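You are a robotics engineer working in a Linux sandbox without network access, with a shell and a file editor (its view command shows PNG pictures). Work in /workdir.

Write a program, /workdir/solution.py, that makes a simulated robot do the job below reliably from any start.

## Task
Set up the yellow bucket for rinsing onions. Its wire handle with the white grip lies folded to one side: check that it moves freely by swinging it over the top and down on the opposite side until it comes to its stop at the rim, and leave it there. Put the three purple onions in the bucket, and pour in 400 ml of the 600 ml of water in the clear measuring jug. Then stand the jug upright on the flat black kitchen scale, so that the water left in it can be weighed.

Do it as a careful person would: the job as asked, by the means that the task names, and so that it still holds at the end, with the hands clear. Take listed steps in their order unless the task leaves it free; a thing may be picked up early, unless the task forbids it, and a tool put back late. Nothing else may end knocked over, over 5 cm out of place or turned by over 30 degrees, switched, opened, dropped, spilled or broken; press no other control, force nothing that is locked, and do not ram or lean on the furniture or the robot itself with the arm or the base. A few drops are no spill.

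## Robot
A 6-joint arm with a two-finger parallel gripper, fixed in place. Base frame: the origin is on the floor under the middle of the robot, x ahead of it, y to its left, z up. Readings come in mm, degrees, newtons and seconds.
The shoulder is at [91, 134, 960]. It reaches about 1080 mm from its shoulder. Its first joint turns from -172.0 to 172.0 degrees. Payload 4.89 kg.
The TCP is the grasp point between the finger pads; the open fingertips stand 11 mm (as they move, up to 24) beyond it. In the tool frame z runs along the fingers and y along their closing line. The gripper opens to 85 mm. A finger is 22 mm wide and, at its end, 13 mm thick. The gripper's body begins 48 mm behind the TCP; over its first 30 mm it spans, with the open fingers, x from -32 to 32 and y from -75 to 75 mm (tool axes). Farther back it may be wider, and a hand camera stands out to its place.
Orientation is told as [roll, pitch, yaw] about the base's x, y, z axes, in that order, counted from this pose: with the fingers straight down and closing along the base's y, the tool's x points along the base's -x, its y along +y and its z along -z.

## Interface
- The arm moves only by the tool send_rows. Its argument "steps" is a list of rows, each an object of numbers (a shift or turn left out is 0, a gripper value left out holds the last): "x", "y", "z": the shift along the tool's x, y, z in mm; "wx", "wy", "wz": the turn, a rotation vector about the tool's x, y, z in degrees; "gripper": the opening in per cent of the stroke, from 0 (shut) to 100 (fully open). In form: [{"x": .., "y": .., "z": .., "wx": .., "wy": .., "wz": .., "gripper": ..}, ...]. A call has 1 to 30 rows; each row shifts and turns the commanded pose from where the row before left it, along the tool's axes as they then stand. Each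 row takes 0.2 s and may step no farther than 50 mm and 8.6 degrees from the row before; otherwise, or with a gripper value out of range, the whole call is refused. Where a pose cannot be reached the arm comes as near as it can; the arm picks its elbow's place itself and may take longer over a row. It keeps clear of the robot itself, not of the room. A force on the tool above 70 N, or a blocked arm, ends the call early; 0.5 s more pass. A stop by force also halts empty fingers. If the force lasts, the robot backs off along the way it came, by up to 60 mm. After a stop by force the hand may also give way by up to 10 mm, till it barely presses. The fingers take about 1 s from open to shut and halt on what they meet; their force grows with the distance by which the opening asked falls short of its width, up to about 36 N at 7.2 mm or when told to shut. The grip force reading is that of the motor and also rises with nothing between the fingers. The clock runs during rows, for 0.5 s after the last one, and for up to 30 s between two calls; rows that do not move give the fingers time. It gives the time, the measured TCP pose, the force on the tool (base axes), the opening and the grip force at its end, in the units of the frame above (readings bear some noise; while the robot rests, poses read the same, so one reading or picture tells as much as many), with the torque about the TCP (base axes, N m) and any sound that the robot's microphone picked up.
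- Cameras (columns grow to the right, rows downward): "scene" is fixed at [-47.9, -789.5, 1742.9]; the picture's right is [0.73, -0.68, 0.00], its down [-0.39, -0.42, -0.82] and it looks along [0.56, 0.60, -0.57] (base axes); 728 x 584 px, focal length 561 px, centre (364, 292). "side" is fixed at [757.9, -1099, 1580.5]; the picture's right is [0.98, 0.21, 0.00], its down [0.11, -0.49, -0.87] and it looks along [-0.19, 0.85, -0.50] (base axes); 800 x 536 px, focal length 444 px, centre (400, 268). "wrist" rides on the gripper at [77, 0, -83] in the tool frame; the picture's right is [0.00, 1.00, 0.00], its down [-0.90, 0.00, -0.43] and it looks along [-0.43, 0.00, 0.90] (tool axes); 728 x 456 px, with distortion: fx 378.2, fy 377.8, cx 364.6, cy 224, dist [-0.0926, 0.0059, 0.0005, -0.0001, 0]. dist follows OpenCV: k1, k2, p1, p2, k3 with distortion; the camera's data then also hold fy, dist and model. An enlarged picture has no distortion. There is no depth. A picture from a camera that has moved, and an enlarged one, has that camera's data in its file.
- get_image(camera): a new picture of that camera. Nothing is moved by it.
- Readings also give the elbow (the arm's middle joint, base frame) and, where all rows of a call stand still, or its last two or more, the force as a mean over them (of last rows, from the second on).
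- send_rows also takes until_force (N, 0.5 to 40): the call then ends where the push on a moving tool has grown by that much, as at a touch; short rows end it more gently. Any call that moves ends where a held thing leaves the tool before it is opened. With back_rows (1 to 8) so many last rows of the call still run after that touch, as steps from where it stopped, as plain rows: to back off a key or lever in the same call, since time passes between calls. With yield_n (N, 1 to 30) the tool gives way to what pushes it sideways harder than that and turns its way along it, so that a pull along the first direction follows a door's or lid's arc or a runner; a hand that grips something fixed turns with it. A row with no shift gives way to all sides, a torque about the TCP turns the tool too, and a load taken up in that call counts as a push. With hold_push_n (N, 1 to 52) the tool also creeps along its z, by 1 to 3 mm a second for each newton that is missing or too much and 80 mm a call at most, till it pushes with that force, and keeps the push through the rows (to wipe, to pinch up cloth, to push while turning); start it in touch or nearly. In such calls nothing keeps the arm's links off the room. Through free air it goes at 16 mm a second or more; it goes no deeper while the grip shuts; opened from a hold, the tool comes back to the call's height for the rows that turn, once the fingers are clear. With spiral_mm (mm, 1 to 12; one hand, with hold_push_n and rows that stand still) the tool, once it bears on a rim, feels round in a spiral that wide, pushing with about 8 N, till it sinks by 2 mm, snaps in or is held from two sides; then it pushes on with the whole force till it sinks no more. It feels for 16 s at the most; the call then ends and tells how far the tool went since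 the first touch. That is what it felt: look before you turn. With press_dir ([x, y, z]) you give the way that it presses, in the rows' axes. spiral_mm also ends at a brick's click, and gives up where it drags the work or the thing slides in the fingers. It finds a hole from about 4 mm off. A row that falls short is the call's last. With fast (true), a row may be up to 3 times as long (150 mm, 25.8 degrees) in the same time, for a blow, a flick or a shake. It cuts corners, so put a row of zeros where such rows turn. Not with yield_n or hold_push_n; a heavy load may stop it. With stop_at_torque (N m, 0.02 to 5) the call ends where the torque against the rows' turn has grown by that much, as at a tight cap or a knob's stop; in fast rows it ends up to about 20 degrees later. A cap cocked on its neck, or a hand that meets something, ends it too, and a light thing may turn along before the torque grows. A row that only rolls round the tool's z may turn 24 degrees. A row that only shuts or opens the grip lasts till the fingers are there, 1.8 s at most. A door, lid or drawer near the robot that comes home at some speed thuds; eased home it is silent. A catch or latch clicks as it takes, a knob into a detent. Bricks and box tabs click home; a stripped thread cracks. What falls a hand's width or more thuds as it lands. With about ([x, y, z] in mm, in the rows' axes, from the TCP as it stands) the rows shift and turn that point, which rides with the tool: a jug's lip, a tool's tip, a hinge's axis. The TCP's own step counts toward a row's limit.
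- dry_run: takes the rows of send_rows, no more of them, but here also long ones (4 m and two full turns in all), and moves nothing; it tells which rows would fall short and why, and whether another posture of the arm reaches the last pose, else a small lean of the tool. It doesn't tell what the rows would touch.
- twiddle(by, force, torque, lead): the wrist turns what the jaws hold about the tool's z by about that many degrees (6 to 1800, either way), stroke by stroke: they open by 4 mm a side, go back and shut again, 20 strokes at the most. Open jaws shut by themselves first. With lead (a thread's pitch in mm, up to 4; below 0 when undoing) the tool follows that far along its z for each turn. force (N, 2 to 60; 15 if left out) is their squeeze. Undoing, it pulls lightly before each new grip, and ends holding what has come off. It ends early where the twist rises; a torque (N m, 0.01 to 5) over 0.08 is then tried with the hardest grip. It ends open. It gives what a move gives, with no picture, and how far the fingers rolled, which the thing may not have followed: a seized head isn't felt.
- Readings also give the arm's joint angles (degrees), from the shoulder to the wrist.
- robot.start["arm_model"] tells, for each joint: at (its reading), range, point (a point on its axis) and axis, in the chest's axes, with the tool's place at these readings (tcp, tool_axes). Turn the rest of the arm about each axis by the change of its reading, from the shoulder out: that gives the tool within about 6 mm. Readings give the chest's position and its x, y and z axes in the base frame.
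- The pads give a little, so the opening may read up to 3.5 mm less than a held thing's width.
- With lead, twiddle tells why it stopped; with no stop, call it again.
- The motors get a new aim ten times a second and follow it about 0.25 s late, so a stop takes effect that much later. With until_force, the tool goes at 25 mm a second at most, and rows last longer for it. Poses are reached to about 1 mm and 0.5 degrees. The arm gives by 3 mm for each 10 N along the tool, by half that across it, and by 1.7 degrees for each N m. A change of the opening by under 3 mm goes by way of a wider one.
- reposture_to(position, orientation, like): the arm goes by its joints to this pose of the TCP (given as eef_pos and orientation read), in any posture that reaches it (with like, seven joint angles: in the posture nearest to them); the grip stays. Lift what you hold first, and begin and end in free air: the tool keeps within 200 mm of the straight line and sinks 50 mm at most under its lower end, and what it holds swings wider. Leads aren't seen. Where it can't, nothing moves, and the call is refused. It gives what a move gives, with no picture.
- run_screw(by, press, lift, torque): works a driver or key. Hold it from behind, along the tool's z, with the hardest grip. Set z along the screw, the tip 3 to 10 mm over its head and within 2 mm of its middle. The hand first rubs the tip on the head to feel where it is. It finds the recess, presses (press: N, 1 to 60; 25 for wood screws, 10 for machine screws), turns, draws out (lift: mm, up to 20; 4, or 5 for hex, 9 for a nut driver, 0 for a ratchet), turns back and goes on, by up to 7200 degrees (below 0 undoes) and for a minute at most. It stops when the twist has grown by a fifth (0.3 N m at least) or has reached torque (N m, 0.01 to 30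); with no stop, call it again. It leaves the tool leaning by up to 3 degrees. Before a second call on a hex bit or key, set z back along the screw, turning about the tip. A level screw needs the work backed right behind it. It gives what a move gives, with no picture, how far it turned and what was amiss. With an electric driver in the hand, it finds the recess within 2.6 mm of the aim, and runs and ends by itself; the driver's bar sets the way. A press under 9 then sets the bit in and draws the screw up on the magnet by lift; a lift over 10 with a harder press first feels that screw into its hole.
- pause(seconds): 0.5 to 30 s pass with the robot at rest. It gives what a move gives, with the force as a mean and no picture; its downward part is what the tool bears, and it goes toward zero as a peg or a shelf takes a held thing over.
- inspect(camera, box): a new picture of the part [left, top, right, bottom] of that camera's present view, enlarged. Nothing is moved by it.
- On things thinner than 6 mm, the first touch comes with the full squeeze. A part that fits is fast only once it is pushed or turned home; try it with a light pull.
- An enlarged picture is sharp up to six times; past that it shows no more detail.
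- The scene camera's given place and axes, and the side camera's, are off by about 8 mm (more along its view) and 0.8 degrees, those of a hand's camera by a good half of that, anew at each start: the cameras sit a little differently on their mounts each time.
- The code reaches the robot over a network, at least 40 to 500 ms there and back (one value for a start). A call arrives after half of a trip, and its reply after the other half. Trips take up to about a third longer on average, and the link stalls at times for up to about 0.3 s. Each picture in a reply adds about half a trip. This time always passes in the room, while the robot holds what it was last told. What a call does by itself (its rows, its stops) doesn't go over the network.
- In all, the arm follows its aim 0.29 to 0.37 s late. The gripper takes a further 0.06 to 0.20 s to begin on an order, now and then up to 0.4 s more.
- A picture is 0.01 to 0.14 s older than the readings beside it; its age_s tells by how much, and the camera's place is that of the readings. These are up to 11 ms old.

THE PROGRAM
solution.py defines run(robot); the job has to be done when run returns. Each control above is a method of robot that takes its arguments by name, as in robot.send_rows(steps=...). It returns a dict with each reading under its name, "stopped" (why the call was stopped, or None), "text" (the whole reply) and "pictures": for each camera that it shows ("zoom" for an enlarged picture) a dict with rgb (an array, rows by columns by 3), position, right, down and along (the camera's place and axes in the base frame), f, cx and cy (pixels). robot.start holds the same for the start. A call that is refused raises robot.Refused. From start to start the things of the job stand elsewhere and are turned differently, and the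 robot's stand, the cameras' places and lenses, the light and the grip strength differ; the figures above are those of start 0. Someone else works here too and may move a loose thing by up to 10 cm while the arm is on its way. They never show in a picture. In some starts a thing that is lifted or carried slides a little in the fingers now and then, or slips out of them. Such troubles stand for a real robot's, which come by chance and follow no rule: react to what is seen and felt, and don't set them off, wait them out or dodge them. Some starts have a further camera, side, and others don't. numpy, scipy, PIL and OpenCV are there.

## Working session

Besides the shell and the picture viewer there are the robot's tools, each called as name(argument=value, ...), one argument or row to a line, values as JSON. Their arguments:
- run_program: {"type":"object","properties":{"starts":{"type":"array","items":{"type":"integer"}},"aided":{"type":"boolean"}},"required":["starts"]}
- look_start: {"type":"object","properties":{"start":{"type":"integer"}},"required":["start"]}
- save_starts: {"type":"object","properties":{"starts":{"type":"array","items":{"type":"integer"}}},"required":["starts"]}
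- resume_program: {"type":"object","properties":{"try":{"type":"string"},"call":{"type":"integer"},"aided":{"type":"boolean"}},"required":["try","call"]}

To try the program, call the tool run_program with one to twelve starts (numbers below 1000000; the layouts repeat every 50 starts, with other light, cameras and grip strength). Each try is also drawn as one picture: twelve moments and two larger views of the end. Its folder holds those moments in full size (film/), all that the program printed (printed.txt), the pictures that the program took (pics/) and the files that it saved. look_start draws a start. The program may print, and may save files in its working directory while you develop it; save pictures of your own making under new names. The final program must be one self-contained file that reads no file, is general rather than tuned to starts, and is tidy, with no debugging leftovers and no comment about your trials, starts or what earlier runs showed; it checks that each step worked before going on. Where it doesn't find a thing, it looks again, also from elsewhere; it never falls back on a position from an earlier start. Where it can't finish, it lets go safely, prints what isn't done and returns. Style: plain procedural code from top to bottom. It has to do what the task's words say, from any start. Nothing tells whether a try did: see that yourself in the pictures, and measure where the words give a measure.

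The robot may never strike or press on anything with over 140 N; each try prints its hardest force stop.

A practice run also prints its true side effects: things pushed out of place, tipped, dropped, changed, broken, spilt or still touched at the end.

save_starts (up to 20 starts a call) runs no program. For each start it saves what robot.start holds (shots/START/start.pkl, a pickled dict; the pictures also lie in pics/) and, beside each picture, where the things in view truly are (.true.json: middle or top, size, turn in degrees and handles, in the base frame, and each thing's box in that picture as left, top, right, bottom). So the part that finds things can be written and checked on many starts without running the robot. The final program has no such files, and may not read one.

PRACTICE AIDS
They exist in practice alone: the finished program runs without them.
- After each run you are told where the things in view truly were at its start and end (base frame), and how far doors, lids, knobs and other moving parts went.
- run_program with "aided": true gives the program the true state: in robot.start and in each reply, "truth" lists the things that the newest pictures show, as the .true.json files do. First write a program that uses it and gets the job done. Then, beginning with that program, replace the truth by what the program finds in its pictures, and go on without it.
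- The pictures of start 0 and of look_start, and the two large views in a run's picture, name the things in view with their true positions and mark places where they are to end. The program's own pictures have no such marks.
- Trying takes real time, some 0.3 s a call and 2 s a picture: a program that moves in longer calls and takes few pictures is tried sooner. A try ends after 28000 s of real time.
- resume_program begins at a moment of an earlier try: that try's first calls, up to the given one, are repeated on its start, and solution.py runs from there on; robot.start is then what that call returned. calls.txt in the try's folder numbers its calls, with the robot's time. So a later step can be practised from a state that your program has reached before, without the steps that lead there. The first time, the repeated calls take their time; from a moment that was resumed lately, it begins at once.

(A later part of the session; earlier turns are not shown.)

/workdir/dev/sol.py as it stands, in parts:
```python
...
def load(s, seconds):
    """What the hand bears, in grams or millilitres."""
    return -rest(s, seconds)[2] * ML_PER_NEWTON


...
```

```bash
cd /workdir && cat src/10_head.py src/20_arm.py
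```

```text
"""Set up the bucket for rinsing onions: swing its handle over, put the onions in,
pour 400 ml from the jug and stand the jug on the scale.

Lengths are in mm, angles in degrees, forces in newtons, places in the base frame.
A pose is (position, axes), with the tool's x, y and z as the columns of axes.
All that is known about the robot and the bench is kept in one dict, s.
"""
import itertools

import cv2
import numpy as np
from scipy.optimize import least_squares
from scipy.spatial import cKDTree
from scipy.spatial.distance import cdist
from scipy.spatial.transform import Rotation

UP = np.array([0.0, 0.0, 1.0])

# The arm and its hand.
BASE, MAST = np.array([60.0, 0.0, 960.0]), np.array([-70.0, -185.0])
UPPER_ARM, FOREARM, WRIST_SIDE, WRIST_LINK, HAND = 425.0, 392.0, 134.0, 100.0, 242.1
JOINT_RANGE = np.array([[-165, 165], [-90, 107], [12, 158], [-60, 267], [15, 165], [-171, 171]])
FINGERS_DOWN = np.diag([-1.0, 1.0, -1.0])
OPEN = 85.0
CAMERA_PLACE = np.array([77.0, 0.0, -83.0])

# The part of the bench that the arm can work on.
BENCH_MIDDLE, BENCH_HALF = np.array([730.0, -150.0]), np.array([360.0, 560.0])

# Two rounds of places (x, y, z, facing, lean) from which the hand's camera sees all of it.
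ROUNDS = (((480, 120, 1390, 40, 0), (580, -360, 1290, 80, 10), (470, -150, 1390, 0, 0),
           (630, 40, 1330, -90, 0), (690, -170, 1250, -160, -10), (560, -330, 1250, -20, 5)),
          ((540, -480, 1270, -40, 10), (740, -230, 1250, 30, 20), (700, 20, 1290, 0, 15),
           (520, 230, 1390, 0, 0), (480, -100, 1330, -120, -10)))

# The bucket, measured from the middle of its foot.
BUCKET_HEIGHT, BUCKET_FOOT, BUCKET_RIM = 266.0, 100.0, 138.0
BUCKET_OUTLINE = np.array([(3, 103), (60, 109), (120, 116), (180, 123), (248, 138), (264, 138)], float)
SPOUT_JUT, SPOUT_SPREAD = 8.0, 14.0
HINGE_HEIGHT, GRIP_PLACE, GRIP_RADIUS = 246.0, np.array([146.0, 239.0]), 9.0

# The way of the fingertip that carries the handle's wire: its angle from upright, its distance
# from the middle of the hinge, the fingers' opening, and the lean that they should have.
SWING = np.array([(52, 160, 85, 36), (76, 157, 85, 44), (104, 157, 85, 44), (104, 137, 85, 44),
                  (90, 134, 85, 44), (76, 136, 85, 44), (56, 137, 85, 44), (36, 137, 56, 38),
                  (20, 135, 30, 30), (4, 127, 18, 16), (-12, 127, 18, 0), (-38, 127, 18, -18),
                  (-56, 133, 56, -31), (-76, 141, 85, -44), (-89, 141, 85, -44), (-91, 158, 85, -44),
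                  (-76, 160, 85, -44), (-52, 162, 85, -36)], float)
BESIDE, UNDER, LIFTED, OVER, DOWN, CLEAR = 2, 3, 6, 11, 14, 17

# The jug, measured from the middle of its foot.
JUG_HEIGHT, JUG_FOOT, JUG_RIM, JUG_LIP = 146.0, 52.0, 60.0, 71.0
JUG_RING, JUG_RING_HEIGHT, JUG_WATER, JUG_WATER_HEIGHT = 40.0, 23.0, 53.0, 79.0
JUG_REST, JUG_REST_HEIGHT, JUG_BAR, JUG_TAPER = 51.0, 30.0, 95.0, 2.3

# The fingers span the jug's handle, from its back to the inside of the rim, well above the water.
# The span narrows towards the top, so the fingers' gap tells how far the jug has slid down.
HOLD_OUT, HOLD_HEIGHT, HOLD_WIDTH, SLIDE_PER_GAP = 79.5, 116.0, 49.0, 15.0

# The scale; its pan lies off its middle, away from the display.
SCALE_HALF, SCALE_HEIGHT, PAN_OFFSET, DISPLAY_OFFSET = np.array([108.0, 84.0]), 19.0, 19.0, 85.0

ONIONS, ONION_RADIUS = 3, 30.0
POUR_ML = 400.0
ENTRY_TILT, FIRST_TILT, LAST_TILT, ML_PER_DEGREE = 36, 56, 78, 27.0
ML_PER_NEWTON = 1000.0 / 9.81


class Unfinished(Exception):
    """The job cannot be carried on; the message says why."""


# ---------------------------------------------------------------- geometry of the arm

def unit(v):
    return np.asarray(v, float) / np.linalg.norm(v)


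def heading(angle):
    return np.array([np.cos(np.radians(angle)), np.sin(np.radians(angle)), 0.0])


def bearing(v):
    return float(np.degrees(np.arctan2(v[1], v[0])))


def wrapped(angle):
    return (angle + 180.0) % 360.0 - 180.0


def flat_distance(a, b):
    return float(np.hypot(a[0] - b[0], a[1] - b[1]))


def about_x(angle):
    c, n = np.cos(np.radians(angle)), np.sin(np.radians(angle))
    return np.array([[1, 0, 0], [0, c, -n], [0, n, c]])


def about_y(angle):
    c, n = np.cos(np.radians(angle)), np.sin(np.radians(angle))
    return np.array([[c, 0, n], [0, 1, 0], [-n, 0, c]])


def about_z(angle):
    c, n = np.cos(np.radians(angle)), np.sin(np.radians(angle))
    return np.array([[c, -n, 0], [n, c, 0], [0, 0, 1]])


def turn_between(axes, other):
    """The rotation vector, in degrees and in the first axes, that leads to the other."""
    return np.degrees(Rotation.from_matrix(axes.T @ other).as_rotvec())


def hand_axes(facing, lean=0.0):
    """Fingers down, leaning towards the bearing `facing`, the way that the camera looks."""
    return about_z(facing) @ about_y(-lean) @ FINGERS_DOWN


def forward(q):
    """The tool's pose and the corners of the arm at the joint angles q."""
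    turn = about_z(q[0])
    side = turn[:, 1]
    shoulder = BASE + 138.0 * side
    elbow = shoulder + UPPER_ARM * (turn @ about_y(q[1]))[:, 2]
    inner_elbow = elbow - 131.0 * side
    wrist = inner_elbow + FOREARM * (turn @ about_y(q[1] + q[2]))[:, 2]
    outer_wrist = wrist + 127.0 * side
    link = turn @ about_y(q[1] + q[2] - q[3])
    root = outer_wrist + WRIST_LINK * link[:, 0]
    axes = link @ about_x(90.0 - q[4]) @ about_z(-q[5]) @ FINGERS_DOWN
    corners = np.array([shoulder, elbow, inner_elbow, wrist, outer_wrist, root])
    return root + HAND * axes[:, 2], axes, corners


def inverse(position, axes):
    """The joint angles for a pose, elbow up, or None where it is not well within reach."""
    root = position - HAND * axes[:, 2] - BASE
    away = np.hypot(root[0], root[1])
    if away < 2 * WRIST_SIDE:
        return None
    first = bearing(root) - np.degrees(np.arcsin(WRIST_SIDE / away))
    hand = about_z(-first) @ axes @ FINGERS_DOWN
    pitch = np.degrees(np.arctan2(hand[0, 2], hand[2, 2]))
    sway = -np.degrees(np.arcsin(np.clip(hand[1, 2], -1, 1)))
    roll = -bearing((about_y(pitch) @ about_x(sway)).T @ hand[:, 0])
    x, _, z = about_z(-first) @ root - WRIST_LINK * about_y(pitch)[:, 0]
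    cosine = (x * x + z * z - UPPER_ARM ** 2 - FOREARM ** 2) / (2 * UPPER_ARM * FOREARM)
    if abs(cosine) > 1:
        return None
    bend = np.arccos(cosine)
    lift = np.arctan2(x, z) - np.arctan2(FOREARM * np.sin(bend), UPPER_ARM + FOREARM * cosine)
    lift, bend = np.degrees([lift, bend])
    q = np.array([first, lift, bend, lift + bend - pitch, 90.0 - sway, roll])
    return q if np.all((q > JOINT_RANGE[:, 0]) & (q < JOINT_RANGE[:, 1])) and clears_own_body(q) else None


def joint_path(poses):
    """The joint angles along poses, or None if the arm cannot run through them in one go."""
    path = []
    for pose in poses:
        q = inverse(pose[0], pose[1])
        if q is None or (path and abs(q[5] - path[-1][5]) > 120):
            return None
        path.append(q)


# ---------------------------------------------------------------- room around the arm

def hand_balls(opening, pads):
    """Balls (x, y, z, radius) in the tool frame that stand for the hand and its camera."""
    balls = [(0, 0, z, 40) for z in (-200, -160, -125, -88)]
    balls += [(82, 0, -96, 23), (55, 0, -114, 12), (-43, 0, -86, 17), (-43, 0, -110, 17)]
    for side in (-1, 1):
        pad = opening / 2 + 7
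        balls += [(x, side * pad, z, 8) for x in (-5, 5) for z in (8, -4, -16) if pads]
        balls += [(0, side * (pad + 8), -40, 20), (0, side * (pad / 2 + 32), -62, 20),
                  (0, side * 56, -85, 20)]
    return np.array(balls, float)


def clears_own_body(q):
    """Whether the hand keeps off the forearm and the elbow off the mast; both take an arm folded far back."""
    if 60 < q[3] < 200 and q[1] > -8:
        return True
    (position, axes, corners), hand = forward(q), hand_balls(OPEN, True)
    gaps = cdist(position + hand[:, :3] @ axes.T, np.linspace(corners[2], corners[3], 25)) - hand[:, 3:]
    return gaps.min() > 54 and cdist(np.linspace(corners[1], corners[2], 5)[:, :2], [MAST]).min() > 115


def body_balls(q, opening, pads):
    """Middles and radii of the balls that stand for the whole arm at the joint angles q."""
    position, axes, corners = forward(q)
    corners = np.vstack([corners, corners[1] + 48 * heading(q[0] + 90)])
    links = ((0, 1, 7, 62), (6, 2, 5, 66), (2, 3, 8, 50), (3, 4, 4, 48), (4, 5, 4, 48))
    middles = [np.linspace(corners[a], corners[b], count) for a, b, count, _ in links]
    radii = [np.full(count, radius) for _, _, count, radius in links]
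    hand = hand_balls(opening, pads)
    return np.vstack(middles + [position + hand[:, :3] @ axes.T]), np.concatenate(radii + [hand[:, 3]])


def gap_to_bucket(points, bucket):
    """How far points are from the bucket's wall, its rim and the folded handle."""
    local = points - bucket['foot']
    section = np.stack([np.hypot(local[:, 0], local[:, 1]), local[:, 2]], 1)
    foot, top = np.array([BUCKET_FOOT - 3, 0]), np.array([BUCKET_RIM - 8, BUCKET_HEIGHT - 3])
    along = np.clip((section - foot) @ (top - foot) / np.sum((top - foot) ** 2), 0, 1)
    wall = np.linalg.norm(section - foot - along[:, None] * (top - foot), axis=1) - 3
    rim = np.linalg.norm(section - [BUCKET_RIM, BUCKET_HEIGHT - 16], axis=1) - 16
    return np.minimum(wall, rim)


def gap_to_post(points, foot, radius, height):
    """How far points are from an upright cylinder."""
    local = points - foot
    out, above = np.hypot(local[:, 0], local[:, 1]) - radius, local[:, 2] - height
    return np.hypot(np.maximum(out, 0), np.maximum(above, 0)) + np.minimum(np.maximum(out, above), 0)


def clearance(s, q, opening=OPEN, ignore=None, pads=True):
    """The least gap between the arm, with what it holds, and the things on the bench."""
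    middles, radii = body_balls(q, opening, pads)
    if s['held'] is not None:
        position, axes, _ = forward(q)
        middles = np.vstack([middles, position + s['held'][:, :3] @ axes.T])
        radii = np.concatenate([radii, s['held'][:, 3]])
    gaps = [np.full(len(radii), 200.0)]
    if s['bucket']:
        gaps.append(gap_to_bucket(middles, s['bucket']))
    if s['jug'] and s['jug'] is not ignore:
        foot, facing = s['jug']['foot'], s['jug']['facing']
        if facing is None:
            gaps.append(gap_to_post(middles, foot, JUG_BAR + 8, JUG_HEIGHT))
        else:
            for out, radius in ((0, JUG_RIM), (JUG_BAR - 14, 24), (20 - JUG_LIP, 20)):
                gaps.append(gap_to_post(middles, foot + out * heading(facing), radius, JUG_HEIGHT))
    for onion in s['onions']:
        if onion is not ignore:
            gaps.append(np.linalg.norm(middles - onion, axis=1) - ONION_RADIUS - 4)
    if s['clutter'] is not None:
        gaps.append(s['clutter'].query(middles, distance_upper_bound=200)[0])
    return float(np.min(np.array(gaps) - radii))


# ---------------------------------------------------------------- moving

def measured_pose(s):
    reading = s['reading']
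    turn = Rotation.from_euler('xyz', reading['orientation'], degrees=True).as_matrix()
    return np.array(reading['eef_pos'], float), turn @ FINGERS_DOWN


def measured_joints(s):
    return np.delete(np.array(s['reading']['joint angles'], float), 2)


def finger_gap(s):
    return s['reading']['gripper_width']


def follow(s, poses, **options):
    """Run through poses, one row each; a third entry is the opening. False if cut short."""
    position, axes = measured_pose(s)
    for first in range(0, len(poses), 30):
        rows = []
        for pose in poses[first:first + 30]:
            step = np.concatenate([axes.T @ (pose[0] - position), turn_between(axes, pose[1])])
            rows.append(dict(zip(('x', 'y', 'z', 'wx', 'wy', 'wz'), step.tolist())))
            if len(pose) > 2:
                rows[-1]['gripper'] = float(np.clip(100.0 * pose[2] / OPEN, 0, 100))
            position, axes = pose[:2]
        s['reading'] = s['robot'].send_rows(steps=rows, **options)
        if s['reading']['stopped'] or np.linalg.norm(measured_pose(s)[0] - position) > 12:
            return False
    return True


def paced(pose_at, step, turn):
    """Rows along pose_at(0..1) that set off and end softly, each within step and turn."""
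    shares = np.linspace(0, 1, 41)
    poses = [pose_at(share) for share in shares]
    lengths = [max(np.linalg.norm(b[0] - a[0]) / step, np.linalg.norm(turn_between(a[1], b[1])) / turn, 1e-6)
               for a, b in zip(poses, poses[1:])]
    done = np.concatenate([[0], np.cumsum(lengths)])
    for count in itertools.count(1):
        speeds = np.minimum(1, np.minimum(np.arange(1, count + 1), np.arange(count, 0, -1)) / 3)
        if speeds.sum() >= done[-1]:
            marks = np.cumsum(speeds) / speeds.sum() * done[-1]
            return [pose_at(share) for share in np.interp(marks, done, shares)]


def straight(start, end):
    """The straight way between two poses, as a function of the share that is covered."""
    turn = np.radians(turn_between(start[1], end[1]))
    return lambda share: (start[0] + share * (end[0] - start[0]),
                          start[1] @ Rotation.from_rotvec(share * turn).as_matrix())


def move(s, position, axes=None, step=30.0, turn=6.0, **options):
    """Go straight to a pose. False if cut short."""
    start = measured_pose(s)
    end = (position, start[1] if axes is None else axes)
    return follow(s, paced(straight(start, end), step, turn), **options)


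def set_fingers(s, opening):
    follow(s, [(*measured_pose(s), opening)])


def rest(s, seconds):
    """Stand still and give the mean force on the tool."""
    s['reading'] = s['robot'].pause(seconds=seconds)
    return np.array(s['reading']['mean force'])


def raised(s, q, height):
    """Joint angles with the fingers down at a height over the bench, above q or nearer in."""
    position = forward(q)[0]
    out = heading(bearing(position - BASE))
    for pull in range(0, 400, 20):
        place = np.array([position[0], position[1], s['bench'] + height]) - pull * out
        above = inverse(place, hand_axes(q[0]))
        if above is not None:
            return np.append(above[:5], q[5])
    return q


def travel(s, position, axes, step=44.0, turn=7.5):
    """Go to a pose by the joints, over the top of what is in the way. False if cut short."""
    start, end = measured_joints(s), inverse(position, axes)
    if end is None:
        raise Unfinished('a place that the hand has to go to is out of reach')
    routes = [[start, end]]
    for height in (250, 340, 420):
        first, last = raised(s, start, height), raised(s, end, height)
        routes += [[start, last, end], [start, first, end], [start, first, last, end]]
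    wanted = min(30.0, clearance(s, start) - 2, clearance(s, end) - 2)
    lowest = min(measured_pose(s)[0][2], position[2]) - 10
    best, best_gap = routes[0], -np.inf
    for route in routes:
        samples = np.vstack([np.linspace(a, b, 4 + int(np.abs(b - a) @ [1, 1, 0.7, 0.4, 0.4, 0.2]))
                             for a, b in zip(route, route[1:])])
        if min(forward(q)[0][2] for q in samples) < lowest:
            continue
        gap = min(clearance(s, q) for q in samples)
        if gap > best_gap:
            best, best_gap = route, gap
        if gap >= wanted:
            break
    poses = []
    for a, b in zip(best, best[1:]):
        poses += paced(lambda share: forward(a + share * (b - a))[:2], step, turn)
    return follow(s, poses[:-1] + [(position, axes)])


def rise(s, height=360.0):
    """Lift the hand, as straight as the arm's reach allows, to a height over the bench."""
    position, axes = measured_pose(s)
    inwards = -heading(bearing(position - BASE))
    for lift in np.arange(s['bench'] + height - position[2], 0, -20):
        for pull in (0.0, 0.15, 0.3):
            goal = position + lift * (UP + pull * inwards)
            if inverse(goal, axes) is not None:
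                return move(s, goal, step=20)
    return True
```

```bash
cd /workdir && python3 dev/showlog.py 043_start19 183 252 | grep -v "^    \|pause\|get_image" | cut -c1-200 | awk '{print $1,$2,$4,$6,$7,$8,$9,$(NF-1),$NF}'; cat dev/showlog.py; cat dev/logwrap.py
```

```text
183 6 424.7 [ 532. -303. 1014.] 85.4 None
184 1 427.4 [ 532. -303. 1014.] 48.9 None
185 7 429.6 [ 534. -302. 1038.] 48.9 None
187 10 435.2 [ 534. -302. 1198.] 48.9 None
188 30 449.4 [ 668. 36. 1318.] 48.1 None
189 3 451.1 [ 668. 42. 1305.] 48.1 None
192 6 459.1 [ 650. 125. 1318.] 48.1 None
195 1 462.2 [ 650. 126. 1318.] 48.1 None
197 26 490.0 [ 709. 147. 1371.] 48.1 None
198 8 492.5 [ 694. 148. 1373.] 48.1 None
199 8 495.0 [ 675. 149. 1370.] 48.1 None
203 7 502.4 [ 697. 147. 1373.] 48.1 None
206 8 515.2 [ 680. 149. 1372.] 48.1 None
207 6 517.5 [ 665. 149. 1366.] 48.1 None
211 7 524.9 [ 687. 148. 1372.] 48.1 None
214 8 549.9 [ 669. 148. 1368.] 48.1 None
215 3 551.8 [ 663. 149. 1365.] 48.1 None
219 7 559.2 [ 685. 149. 1372.] 48.1 None
222 8 584.1 [ 668. 147. 1368.] 48.1 None
223 3 585.5 [ 661. 148. 1365.] 48.1 None
227 7 592.9 [ 686. 148. 1373.] 48.1 None
230 7 617.6 [ 708. 148. 1370.] 48.1 None
231 14 621.5 [ 649. 125. 1318.] 48.1 None
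232 30 630.0 [ 516. -464. 1317.] 48.1 None
233 13 633.5 [ 505. -559. 1163.] 48.1 None
236 1 636.2 [ 506. -560. 1165.] 48.1 None
239 17 642.5 [ 506. -560. 1165.] 47.7 None
242 30 652.1 [ 506. -560. 1165.] 47.7 None
243 30 659.0 [ 506. -560. 1165.] 46.6 None
244 17 663.3 [ 506. -560. 1165.] 46.6 None
247 30 672.8 [ 530. -551. 1176.] 46.6 None
248 30 679.7 [ 554. -541. 1186.] 45.8 None
249 4 681.4 [ 556. -540. 1187.] 45.8 None
252 5 684.6 [ 557. -541. 1139.] thing le
import sys,pickle,numpy as np
sys.path.insert(0,'/workdir/dev')
import sol
from sol import Rotation
np.set_printoptions(precision=0,suppress=True,linewidth=200)
def show(d,a,b,text=False):
    L=pickle.load(open(f'/workdir/runs/{d}/log.pkl','rb'))
    pose=sol.measured_pose({'reading':L[0][2]})
    for k,(n,kw,r) in enumerate(L):
        if n=='send_rows':
            p,R=pose
            for st in kw['steps']:
                p=p+R@[st['x'],st['y'],st['z']]; R=R@Rotation.from_rotvec(np.radians([st['wx'],st['wy'],st['wz']])).as_matrix()
            m=sol.measured_pose({'reading':r}); q=sol.inverse(p,R)
            pose=m if r['stopped'] or np.linalg.norm(m[0]-p)>12 else (p,R)
            if a<=k<=b:
                print(k,len(kw['steps']),'t',r['t'],'cmd',p,'err',m[0]-p,'%.1f'%np.linalg.norm(sol.turn_between(R,m[1])),'q',sol.measured_joints({'reading':r}),'plan',q,'F',np.array(r['wrist_force']),'w',r['gripper_width'],r['stopped'])
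                if text or r['stopped']: print('   ',r['text'][:400].replace('\n',' | '))
        elif a<=k<=b: print(k,n)
if __name__=='__main__': show(sys.argv[1],int(sys.argv[2]),int(sys.argv[3]),len(sys.argv)>4)


import pickle, traceback, time as _time, inspect as _inspect
_run = run
_notes = []
_W = [None]
def _fmt(v):
    if isinstance(v, np.ndarray): return str(np.round(v, 1).tolist()) if v.size < 7 else 'arr'
    if isinstance(v, (float, np.floating)): return '%.1f' % v
    if isinstance(v, (list, tuple)): return '[' + ','.join(_fmt(x) for x in v[:6]) + ']'
    if isinstance(v, dict): return 'view' if 'rgb' in v else '{' + ','.join(f'{k}:{_fmt(x)}' for k, x in v.items() if k != 'leans') + '}'
    return 'fn' if callable(v) else str(v)
def _trace(name):
    f = globals()[name]
    def g(*a, **k):
        t = _time.process_time(); r = f(*a, **k); w = _W[0]
        _notes.append(f"{len(w.log)-1:4d} t={w.log[-1][2].get('t', 0):6.1f} {name} -> {_fmt(r)}  ({_time.process_time()-t:.1f}s)")
        if name == 'survey': pickle.dump({k: a[0][k] for k in ('wood', 'mount', 'bench')}, open('cal.pkl', 'wb'))
        return r
    globals()[name] = g
for _n in [n for n, f in list(globals().items()) if _inspect.isfunction(f) and (n.startswith(('see_', 'sight_', 'find_', 'take_', 'count_', 'lay_', 'carry_', 'plan_swing', 'plan_hold', 'plan_pour', 'plan_release', 'measure_')) or n in ('survey', 'calibrate', 'fit_bucket', 'bucket_in_place', 'jug_in_place', 'grip_lies_at', 'best_bearing', 'load', 'set_down', 'onion_in_place', 'lower', 'bring_jug_to_bucket'))]: _trace(_n)
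class _Log:
    def __init__(self, robot): self._r = robot; self.start = robot.start; self.Refused = robot.Refused; self.log = [('start', {}, {k: v for k, v in robot.start.items() if k != 'pictures'})]
    def __getattr__(self, name):
        f = getattr(self._r, name)
        def call(**kw):
            t0 = _time.time()
            try: r = f(**kw)
            finally:
                if _time.time() - t0 > 25: _notes.append(f"{len(self.log):4d} SLOW {name} {kw.get('seconds') or len(kw.get('steps', []))} {_time.time() - t0:.0f}s")
            self.log.append((name, kw, {'wall': _time.time() - t0, **{k: v for k, v in r.items() if k != 'pictures'}}))
            if r.get('stopped'): _notes.append(f"{len(self.log)-1:4d} STOP {r['stopped']} at {r.get('eef_pos')} gap {r.get('gripper_width')}")
            return r
        return call
def run(robot):
    w = _W[0] = _Log(robot)
    try: _run(w)
    finally:
        pickle.dump(w.log, open('log.pkl', 'wb')); open('notes.txt', 'w').write('\n'.join(_notes) + '\n')
```

```bash
cd /workdir && ls runs/043_start19 runs/043_start19/film
```

```text
runs/043_start19:
cal.pkl
calls.txt
film
film.png
log.pkl
notes.txt
pics
printed.txt
solution.py

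runs/043_start19/film:
00_0s.png
01_30s.png
02_75s.png
03_102s.png
04_129s.png
05_167s.png
06_224s.png
07_286s.png
08_359s.png
09_450s.png
10_582s.png
11_691s.png
```

```bash
cd /workdir && cat > dev/slides.py <<'EOF'
import pickle,glob,sys,numpy as np
for d in sorted(glob.glob('/workdir/runs/0[234]*')):
    try: L=pickle.load(open(d+'/log.pkl','rb'))
    except Exception: continue
    seq=[];last=None
    for k,(n,kw,r) in enumerate(L):
        g=r.get('gripper_width')
        if g is None: continue
        hold=44<g<51 and r.get('gripper_force',0)>15
        if hold:
            if last is None or abs(g-last)>0.15: seq.append(f"{k}@{r['t']:.0f}:{g}")
            last=g
        else:
            if last is not None and g<20: seq.append(f'{k}@{r["t"]:.0f}:OUT')
            if last is not None: seq.append('|')
            last=None
    if len(seq)>2: print(d.split('/')[-1],' '.join(seq))
EOF
python3 dev/slides.py; ls runs | wc -l
```

```text
026_start45 9@297:48.7 11@301:48.3 | 23@326:48.8 | 39@356:49.5 47@372:49.3 |
027_start24 156@352:49.6 163@393:48.8 |
027_start45 123@306:48.8 154@451:49.2 163@486:48.9 |
028_start53 112@282:49.1 115@291:49.4 116@303:48.6 |
028_start60 132@322:49.4 133@324:48.9 135@330:OUT | 154@367:49.0 159@388:49.3 160@389:48.7
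033_start105 132@359:49.0 168@514:48.5 169@525:47.5 |
033_start67 167@380:48.7 168@383:46.8 | 191@430:48.7 192@433:48.5 194@439:48.2 227@577:47.3 |
033_start68 118@283:49.3 158@445:48.8 |
033_start69 112@275:48.7 158@467:48.0 |
037_start213 120@305:48.8 129@357:48.2 138@382:47.6 155@454:48.2 |
037_start227 113@278:48.8 116@286:49.2 122@327:48.7 128@338:49.2 130@348:48.6 132@353:49.1 149@430:48.0 150@434:47.5 |
037_start236 121@292:49.2 158@448:48.6 |
037_start238 114@300:48.8 139@392:49.0 147@425:49.2 149@448:48.9 155@458:49.2 157@481:48.8 158@483:49.2 |
037_start241 114@284:48.8 129@346:48.4 |
037_start246 112@313:49.0 117@335:49.2 118@336:48.9 133@398:49.2 |
038_start300 117@271:49.3 121@290:48.5 165@462:48.2 |
038_start301 120@293:48.9 123@301:49.1 124@312:48.7 140@372:49.2 |
038_start304 112@298:48.7 121@348:49.1 126@364:48.9 157@496:48.1 |
038_start306 112@322:49.2 121@375:48.4 124@383:49.3 |
038_start307 111@260:48.7 114@267:OUT | 133@305:48.5 177@481:47.9 179@493:47.2 |
038_start310 147@332:48.8 192@518:48.1 |
038_start311 118@290:48.6 119@292:49.4 128@346:48.8 134@358:49.1 137@372:48.7 139@376:49.4 |
040_start325 112@282:48.8 116@302:49.3 146@427:48.8 |
040_start328 120@300:48.9 123@308:OUT | 143@351:48.9 146@359:49.3 148@377:48.7 188@548:48.0 |
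040_start329 112@284:48.9 123@341:47.7 158@486:47.3 |
040_start330 119@273:49.0 131@328:49.2 |
040_start337 112@271:49.0 153@435:48.1 |
040_start348 121@284:49.2 131@336:48.7 132@339:49.2 |
041_start334 114@290:48.8 124@344:48.3 151@450:47.4 |
041_start340 114@274:48.8 115@276:49.1 125@328:48.8 |
041_start342 115@330:48.9 123@360:49.4 124@381:48.8 131@402:49.2 132@404:48.8 135@418:48.4 160@538:47.9 161@542:47.5 |
041_start343 115@301:48.7 119@322:49.1 |
041_start345 116@304:48.9 126@355:48.8 129@362:49.2 |
041_start347 115@291:48.7 119@314:48.3 129@354:47.0 |
041_start368 114@315:48.9 158@517:48.2 |
043_start19 184@427:48.9 188@449:48.1 239@642:47.7 243@659:46.6 248@680:45.8 252@685:OUT |
043_start3 186@447:48.8 221@575:47.8 227@616:47.1 |
141
```

```bash
cd /workdir && cat src/45_find.py src/50_steps.py src/60_steps.py
```

```text
# ---------------------------------------------------------------- going to look

def look_round(s, places):
    rise(s)
    views = []
    for x, y, z, facing, lean in places:
        travel(s, np.array([x, y, z], float), hand_axes(facing, lean))
        views.append(look(s))
    return views


def onions_on_bench(s, views):
    """Each onion once, as seen from most nearly above, the nearest to the robot first."""
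    sightings = [(flat_distance(onion, view['place']), onion) for view in views for onion in see_onions(s, view)]
    onions = []
    for _, onion in sorted(sightings, key=lambda sighting: sighting[0]):
        if all(flat_distance(onion, other) > 45 for other in onions):
            onions.append(onion)
    return sorted(onions, key=lambda onion: flat_distance(onion, BASE))


def survey(s):
    """Calibrate the camera on the bench and find the things of the job."""
    views, missing = [], ['the bench']
    for places in ROUNDS:
        views += look_round(s, places)
        if not calibrate(s, views):
            continue
        views = [mounted(view['raw'], s['mount']) for view in views]
        (bucket, spout), (s['pan'], s['display']) = see_bucket(s, views), see_scale(s, views)
        jug, s['onions'] = see_jug(s, views), onions_on_bench(s, views)
        found = {'the bucket': bucket, 'the jug': jug, 'the scale': s['pan'], 'the onions': s['onions'] or None}
        missing = [name for name, place in found.items() if place is None]
        if not missing and len(s['onions']) >= ONIONS:
            break
    if missing:
        raise Unfinished(' and '.join(missing) + ' could not be found')
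    facing = best_bearing(np.mean([handle_scores(s, view, jug) for view in views], axis=0))
    s['bucket'], s['jug'] = {'foot': bucket, 'spout': spout}, {'foot': jug, 'facing': facing}
    s['clutter'] = see_clutter(s, views)


def find_bucket(s, with_spout=False):
    """Measure the bucket afresh; its spout takes at least two views that agree."""
    rise(s)
    bucket, views = s['bucket'], []
    for turn in (0, 70, -70, 140, -140, 0):
        go_to_view(s, bucket['foot'] + HINGE_HEIGHT * UP, bearing(bucket['foot'] - BASE) + turn, 20, 360)
        view = look(s)
        foot, _ = see_bucket(s, [view])
        if foot is None:
            continue
        views = views + [view] if flat_distance(foot, bucket['foot']) < 8 else [view]
        bucket['foot'] = foot
        if not with_spout:
            return
        foot, spout = see_bucket(s, views) if len(views) > 1 else (None, None)
        if spout is not None:
            bucket.update(foot=foot, spout=spout)
            return
    raise Unfinished('the bucket could not be found again')


def bucket_in_place(s, view, leeway):
    """Whether a view shows the bucket near where it was; if so, its place is noted."""
    foot = fit_bucket(s, outline_rays(s, [view]), s['bucket']['foot'], s['bucket']['spout'])
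    if foot is None or flat_distance(foot, s['bucket']['foot']) > leeway:
        return False
    s['bucket']['foot'] = foot
    return True


def find_grip(s, likely):
    """On which side the handle lies, as a turn from the spout (0 or 180); None if that is not clear.

    The rim may hide the far side from the hand. The handle lies there if it is neither seen on the
    near side nor standing up.
    """
    bucket, bare = s['bucket'], []
    for turn in (likely, 180 - likely):
        side = bucket['spout'] + turn
        if not go_to_view(s, grip_middle(bucket, side), side + 180, 30, 230, 90):
            continue
        view = look(s)
        if not bucket_in_place(s, view, 12):
            return None
        if see_grip(s, view, side):
            return turn
        if see_bare_wall(s, view, side):
            bare.append(turn)
    if len(bare) == 1 and go_to_view(s, bucket['foot'] + HINGE_HEIGHT * UP, bearing(bucket['foot'] - BASE), 10, 360, 180):
        if see_free_mouth(s, look(s)):
            return 180 - bare[0]
    return None


def find_onions(s):
    """Search the bench again for onions. False if there are none."""
    for places in ROUNDS:
        s['onions'] = onions_on_bench(s, look_round(s, places))
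        if s['onions']:
            return True
    return False


def onion_in_place(s):
    """Look from where the hand is whether the first onion lies where it did; its place is noted anew."""
    (before, *others), view = s['onions'], look(s)
    onion = see_onion_at(s, view, before)
    if onion is not None:
        s['onions'][0] = onion
        return True
    seen = [place for place in see_onions(s, view) if all(flat_distance(place, other) > 35 for other in others)]
    s['onions'] = sorted(seen, key=lambda place: flat_distance(place, before))[:1] + others
    return False


def count_onions_in_bucket(s):
    count = 0
    for turn in (0, 120):
        go_to_view(s, s['bucket']['foot'] + ONION_RADIUS * UP, hand_facing(s) + turn, 0, 440, 180)
        view = look(s)
        foot, _ = see_bucket(s, [view])
        if foot is not None:
            s['bucket']['foot'] = foot
            count = max(count, len(see_onions_in_bucket(s, view)))
        if count >= ONIONS:
            break
    return count


def find_jug(s):
    """Measure the jug afresh, and the bearing of its handle from at least three views that agree."""
    rise(s)
    jug, scores = s['jug'], []
    jug['facing'] = None
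    for turn, slant in 2 * ((150, 0), (90, 15), (0, 10), (-90, 15), (-150, 0)):
        go_to_view(s, jug['foot'] + JUG_WATER_HEIGHT * UP, bearing(jug['foot'] - BASE) + turn, slant, 320)
        view = look(s)
        foot = see_jug(s, [view])
        if foot is None:
            foot, view = see_jug(s, look_round(s, ROUNDS[len(scores) % 2])), None
        if foot is None:
            continue
        if flat_distance(foot, jug['foot']) > 6:
            scores = []
        jug['foot'] = foot
        if view is not None:
            scores.append(handle_scores(s, view, foot))
        if len(scores) >= 3:
            jug['facing'] = best_bearing(np.mean(scores, axis=0))
            if jug['facing'] is not None:
                return
    raise Unfinished("the jug's handle could not be made out")


def jug_in_place(s):
    """Look from where the hand is whether the jug still stands where it was measured."""
    foot = see_jug(s, [look(s)], s['jug']['foot'], (100, 100), least=0.008)
    return foot is not None and flat_distance(foot, s['jug']['foot']) < 5


# ---------------------------------------------------------------- the bucket's handle

def handle_pose(bucket, style, angle, reach, opening, lean):
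    """The pose and opening that bring the lower finger's tip to a point of SWING.

    The fingers straddle the wire style['spot'] degrees round its bow from the grip, where the
    bucket's spout is not in the way, and the hand may sway along the wire to stay within reach.
    """
    side, hinge = heading(bucket['facing']), heading(bucket['facing'] + 90)
    a, spot, slope = np.radians([angle, style['spot'], angle - lean])
    outwards = np.cos(spot) * (np.sin(a) * side + np.cos(a) * UP) + np.sin(spot) * hinge
    falling = np.cos(a) * side - np.sin(a) * UP
    along = np.sin(slope) * falling - np.cos(slope) * outwards
    closing = style['roll'] * (np.cos(slope) * falling + np.sin(slope) * outwards)
    axes = np.stack([np.cross(closing, along), closing, along], 1) @ about_y(style['sway'])
    tip = [-11.0 * np.sign(style['sway']), style['roll'] * opening / 2 * np.clip(angle / 12, -1, 1),
           24.0 - 13.0 * (opening / OPEN) ** 3]
    return bucket['foot'] + HINGE_HEIGHT * UP + reach * outwards - axes @ tip, axes, opening


def swing_pose(bucket, style, station):
    """The pose at a row of SWING, or between two, with the leans that the arm can reach."""
    columns = (*SWING.T[:3], style['leans'])
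    return handle_pose(bucket, style, *(np.interp(station, range(len(SWING)), c) for c in columns))


def reachable_leans(bucket, style):
    """For each row of SWING, the nearest lean that the arm can reach; None if one has none."""
    leans = []
    for station, (angle, reach, opening, wish) in enumerate(SWING):
        leeway = 16 if UNDER <= station <= LIFTED else 44
        for change in sorted(range(-leeway, leeway + 1, 4), key=abs):
            if inverse(*handle_pose(bucket, style, angle, reach + 4, opening, wish + change)[:2]) is not None:
                leans.append(wish + change)
                break
        else:
            return None
    return np.array(leans)


def plan_swing(s, tried):
    """Where to take the wire and how to hold the hand, unlike the ways that were tried at this place.

    A finger that leans too little, or is too near the hinge, pushes the light bucket away.
    """
    bucket, styles = s['bucket'], []
    for spot, side, roll, sway in itertools.product((30, 38, 46, 54), (1, -1), (1, -1), range(-48, 49, 12)):
        style = {'spot': side * spot, 'roll': roll, 'sway': sway, 'leans': None}
        style['leans'] = reachable_leans(bucket, style)
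        if style['leans'] is not None:
            miss = np.abs(style['leans'] - SWING[:, 3])
            cost = spot ** 3 / 3500 + miss[UNDER:OVER].mean() + miss.mean() + 0.15 * abs(sway)
            cost += 8 * sum(flat_distance(foot, bucket['foot']) < 10 and side * other['spot'] > 0 and roll == other['roll']
                            for foot, other in tried)
            styles.append((cost, style))
    for _, style in sorted(styles, key=lambda entry: entry[0]):
        poses = [swing_pose(bucket, style, station) for station in np.arange(0, CLEAR + 0.1, 0.5)]
        path = joint_path(poses)
        if path is not None and min(clearance(s, q, pose[2], pads=False) for q, pose in zip(path, poses)) > 3:
            return style
    raise Unfinished("the bucket's handle is out of reach")


def swing_along(s, style, first, last, step, **options):
    """Go from one row of SWING to another. False if cut short."""
    def pose_at(share):
        return swing_pose(s['bucket'], style, first + share * (last - first))
    return (move(s, *pose_at(0)[:2], step=step, **options)
            and follow(s, paced(pose_at, step, 4.0), **options))


def carry_handle_over(s, tried):
    """Lift the wire on a finger, carry it over the top and lower it to its stop. False if cut short."""
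    style = plan_swing(s, tried)
    tried.append((s['bucket']['foot'], style))
    if not (travel(s, *swing_pose(s['bucket'], style, 0)[:2]) and bucket_in_place(s, look(s), 6)
            and swing_along(s, style, 0, BESIDE, 10, until_force=4) and bucket_in_place(s, look(s), 6)):
        return False
    if not (swing_along(s, style, BESIDE, UNDER, 4) and swing_along(s, style, UNDER, LIFTED, 5)
            and swing_along(s, style, LIFTED, OVER, 8) and bucket_in_place(s, look(s), 25)):
        set_fingers(s, OPEN)
        position, axes = measured_pose(s)
        move(s, position - 50 * axes[:, 2], step=10)
        return False
    leans = reachable_leans(s['bucket'], style)
    if leans is not None:
        style['leans'][OVER + 1:] = leans[OVER + 1:]
    if swing_along(s, style, OVER, DOWN, 6, until_force=4):
        return swing_along(s, style, DOWN, CLEAR, 8)
    position = measured_pose(s)[0]
    move(s, position + 18 * heading(bearing(position - s['bucket']['foot'])), step=6)
    return False


def swing_handle(s):
    """Swing the handle from the side where it lies to the other, and see that it lies there."""
    bucket, folded, tried, measured = s['bucket'], None, [], s['bucket']['spout'] is not None
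    for _ in range(6):
        if not measured:
            find_bucket(s, with_spout=True)
        lies = find_grip(s, 0 if folded is None else 180 - folded)
        folded = lies if folded is None else folded
        if lies is not None and lies != folded:
            return
        if lies is None and (measured or folded is None):
            measured = False
            continue
        bucket['facing'] = bucket['spout'] + folded
        measured = carry_handle_over(s, tried)
    raise Unfinished("the handle is not seen to lie on the opposite side")


# ---------------------------------------------------------------- the onions

def plan_onion_grasp(s, onion, blocked):
    """The hand's axes that leave most room around an onion, unlike those that were blocked."""
    roll, best = measured_joints(s)[5], None
    for lean, facing in itertools.product((0, 12, -12, 24, -24, 36), range(-180, 180, 15)):
        axes = hand_axes(facing, lean)
        path = joint_path([(onion - back * axes[:, 2], axes) for back in (0, 40, 85, 130)])
        if path is None or clearance(s, path[-1]) < 5:
            continue
        gap = min(clearance(s, q, ignore=onion) for q in path)
        score = min(gap, 15) + 0.3 * min(gap, 40) - 0.3 * abs(lean) - abs(path[0, 5] - roll) / 50
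        score -= 20 * sum(abs(axes[:, 1] @ other[:, 1]) > 0.85 for other in blocked)
        if best is None or score > best[0]:
            best = (score, axes)
    if best is None:
        raise Unfinished('an onion is out of reach')
    return best[1]


def holds_onion(s):
    return 40 < finger_gap(s) < 78


def grip_onion(s, axes, blocked):
    """Close in on the first onion, looking again at each stage, and shut the fingers. False if that failed."""
    for back in (55, 3, None):
        if not onion_in_place(s):
            return False
        if back and not move(s, s['onions'][0] - back * axes[:, 2], step=20, until_force=5):
            blocked.append(axes)
            return False
    set_fingers(s, 0)
    if not holds_onion(s):
        blocked.append(axes)
    return holds_onion(s)


def take_onion(s, blocked):
    """Take the first onion; with or without it, the hand comes out the way it went in. False if without."""
    axes = plan_onion_grasp(s, s['onions'][0], blocked)
    hover = s['onions'][0] - 130 * axes[:, 2]
    if not travel(s, hover, axes):
        return False
    if grip_onion(s, axes, blocked):
        s['taken_at'], s['onions'] = measured_pose(s), s['onions'][1:]
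        s['held'] = np.array([[0, 0, 3, ONION_RADIUS + 3]])
    else:
        set_fingers(s, OPEN)
    return move(s, hover, step=20) and holds_onion(s)


def plan_release(s):
    """The lowest pose in the bucket to let an onion go."""
    foot, roll, best = s['bucket']['foot'], measured_joints(s)[5], None
    for lean, facing, shift in itertools.product((0, 10, -10), range(-180, 180, 20), (15, 35)):
        axes, lowest = hand_axes(facing, lean), None
        for height in (320, 260, 200, *range(150, 50, -15)):
            place = foot + shift * heading(facing) + height * UP
            q = inverse(place, axes)
            if q is None or clearance(s, q) < 12:
                break
            lowest = (height + abs(q[5] - roll) / 20 + 0.3 * abs(lean), place, axes)
        if lowest and (best is None or lowest[0] < best[0]):
            best = lowest
    if best is None or best[1][2] > foot[2] + 200:
        raise Unfinished('the hand cannot reach down into the bucket')
    return best[1:]


def lay_onion_in_bucket(s):
    """Carry the held onion down into the bucket and let it go. False if it slipped on the way."""
    for attempt in range(4):
        if attempt:
            find_bucket(s)
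        place, axes = plan_release(s)
        above = np.append(place[:2], s['bench'] + 320)
        if travel(s, above, axes) and bucket_in_place(s, look(s), 8):
            move(s, place, step=20, until_force=3)
            if measured_pose(s)[0][2] < place[2] + 45:
                set_fingers(s, OPEN)
                s['held'] = None
                move(s, above)
                return True
        set_fingers(s, 0)
        if not holds_onion(s):
            return False
    raise Unfinished('the hand does not get into the bucket')


def load_onions(s):
    """Put the onions in the bucket one by one, and count them there."""
    laid, blocked = 0, []
    for _ in range(12):
        if laid >= ONIONS or not s['onions']:
            count = count_onions_in_bucket(s)
            if count >= ONIONS:
                return
            if not find_onions(s):
                if laid >= ONIONS:
                    return
                raise Unfinished(f'only {count} onions are in the bucket, and no more are to be seen')
            laid = count
        if take_onion(s, blocked) and lay_onion_in_bucket(s):
            laid, blocked = laid + 1, []
        else:
            s['held'] = None
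            set_fingers(s, OPEN)
    raise Unfinished('an onion could not be taken')
```

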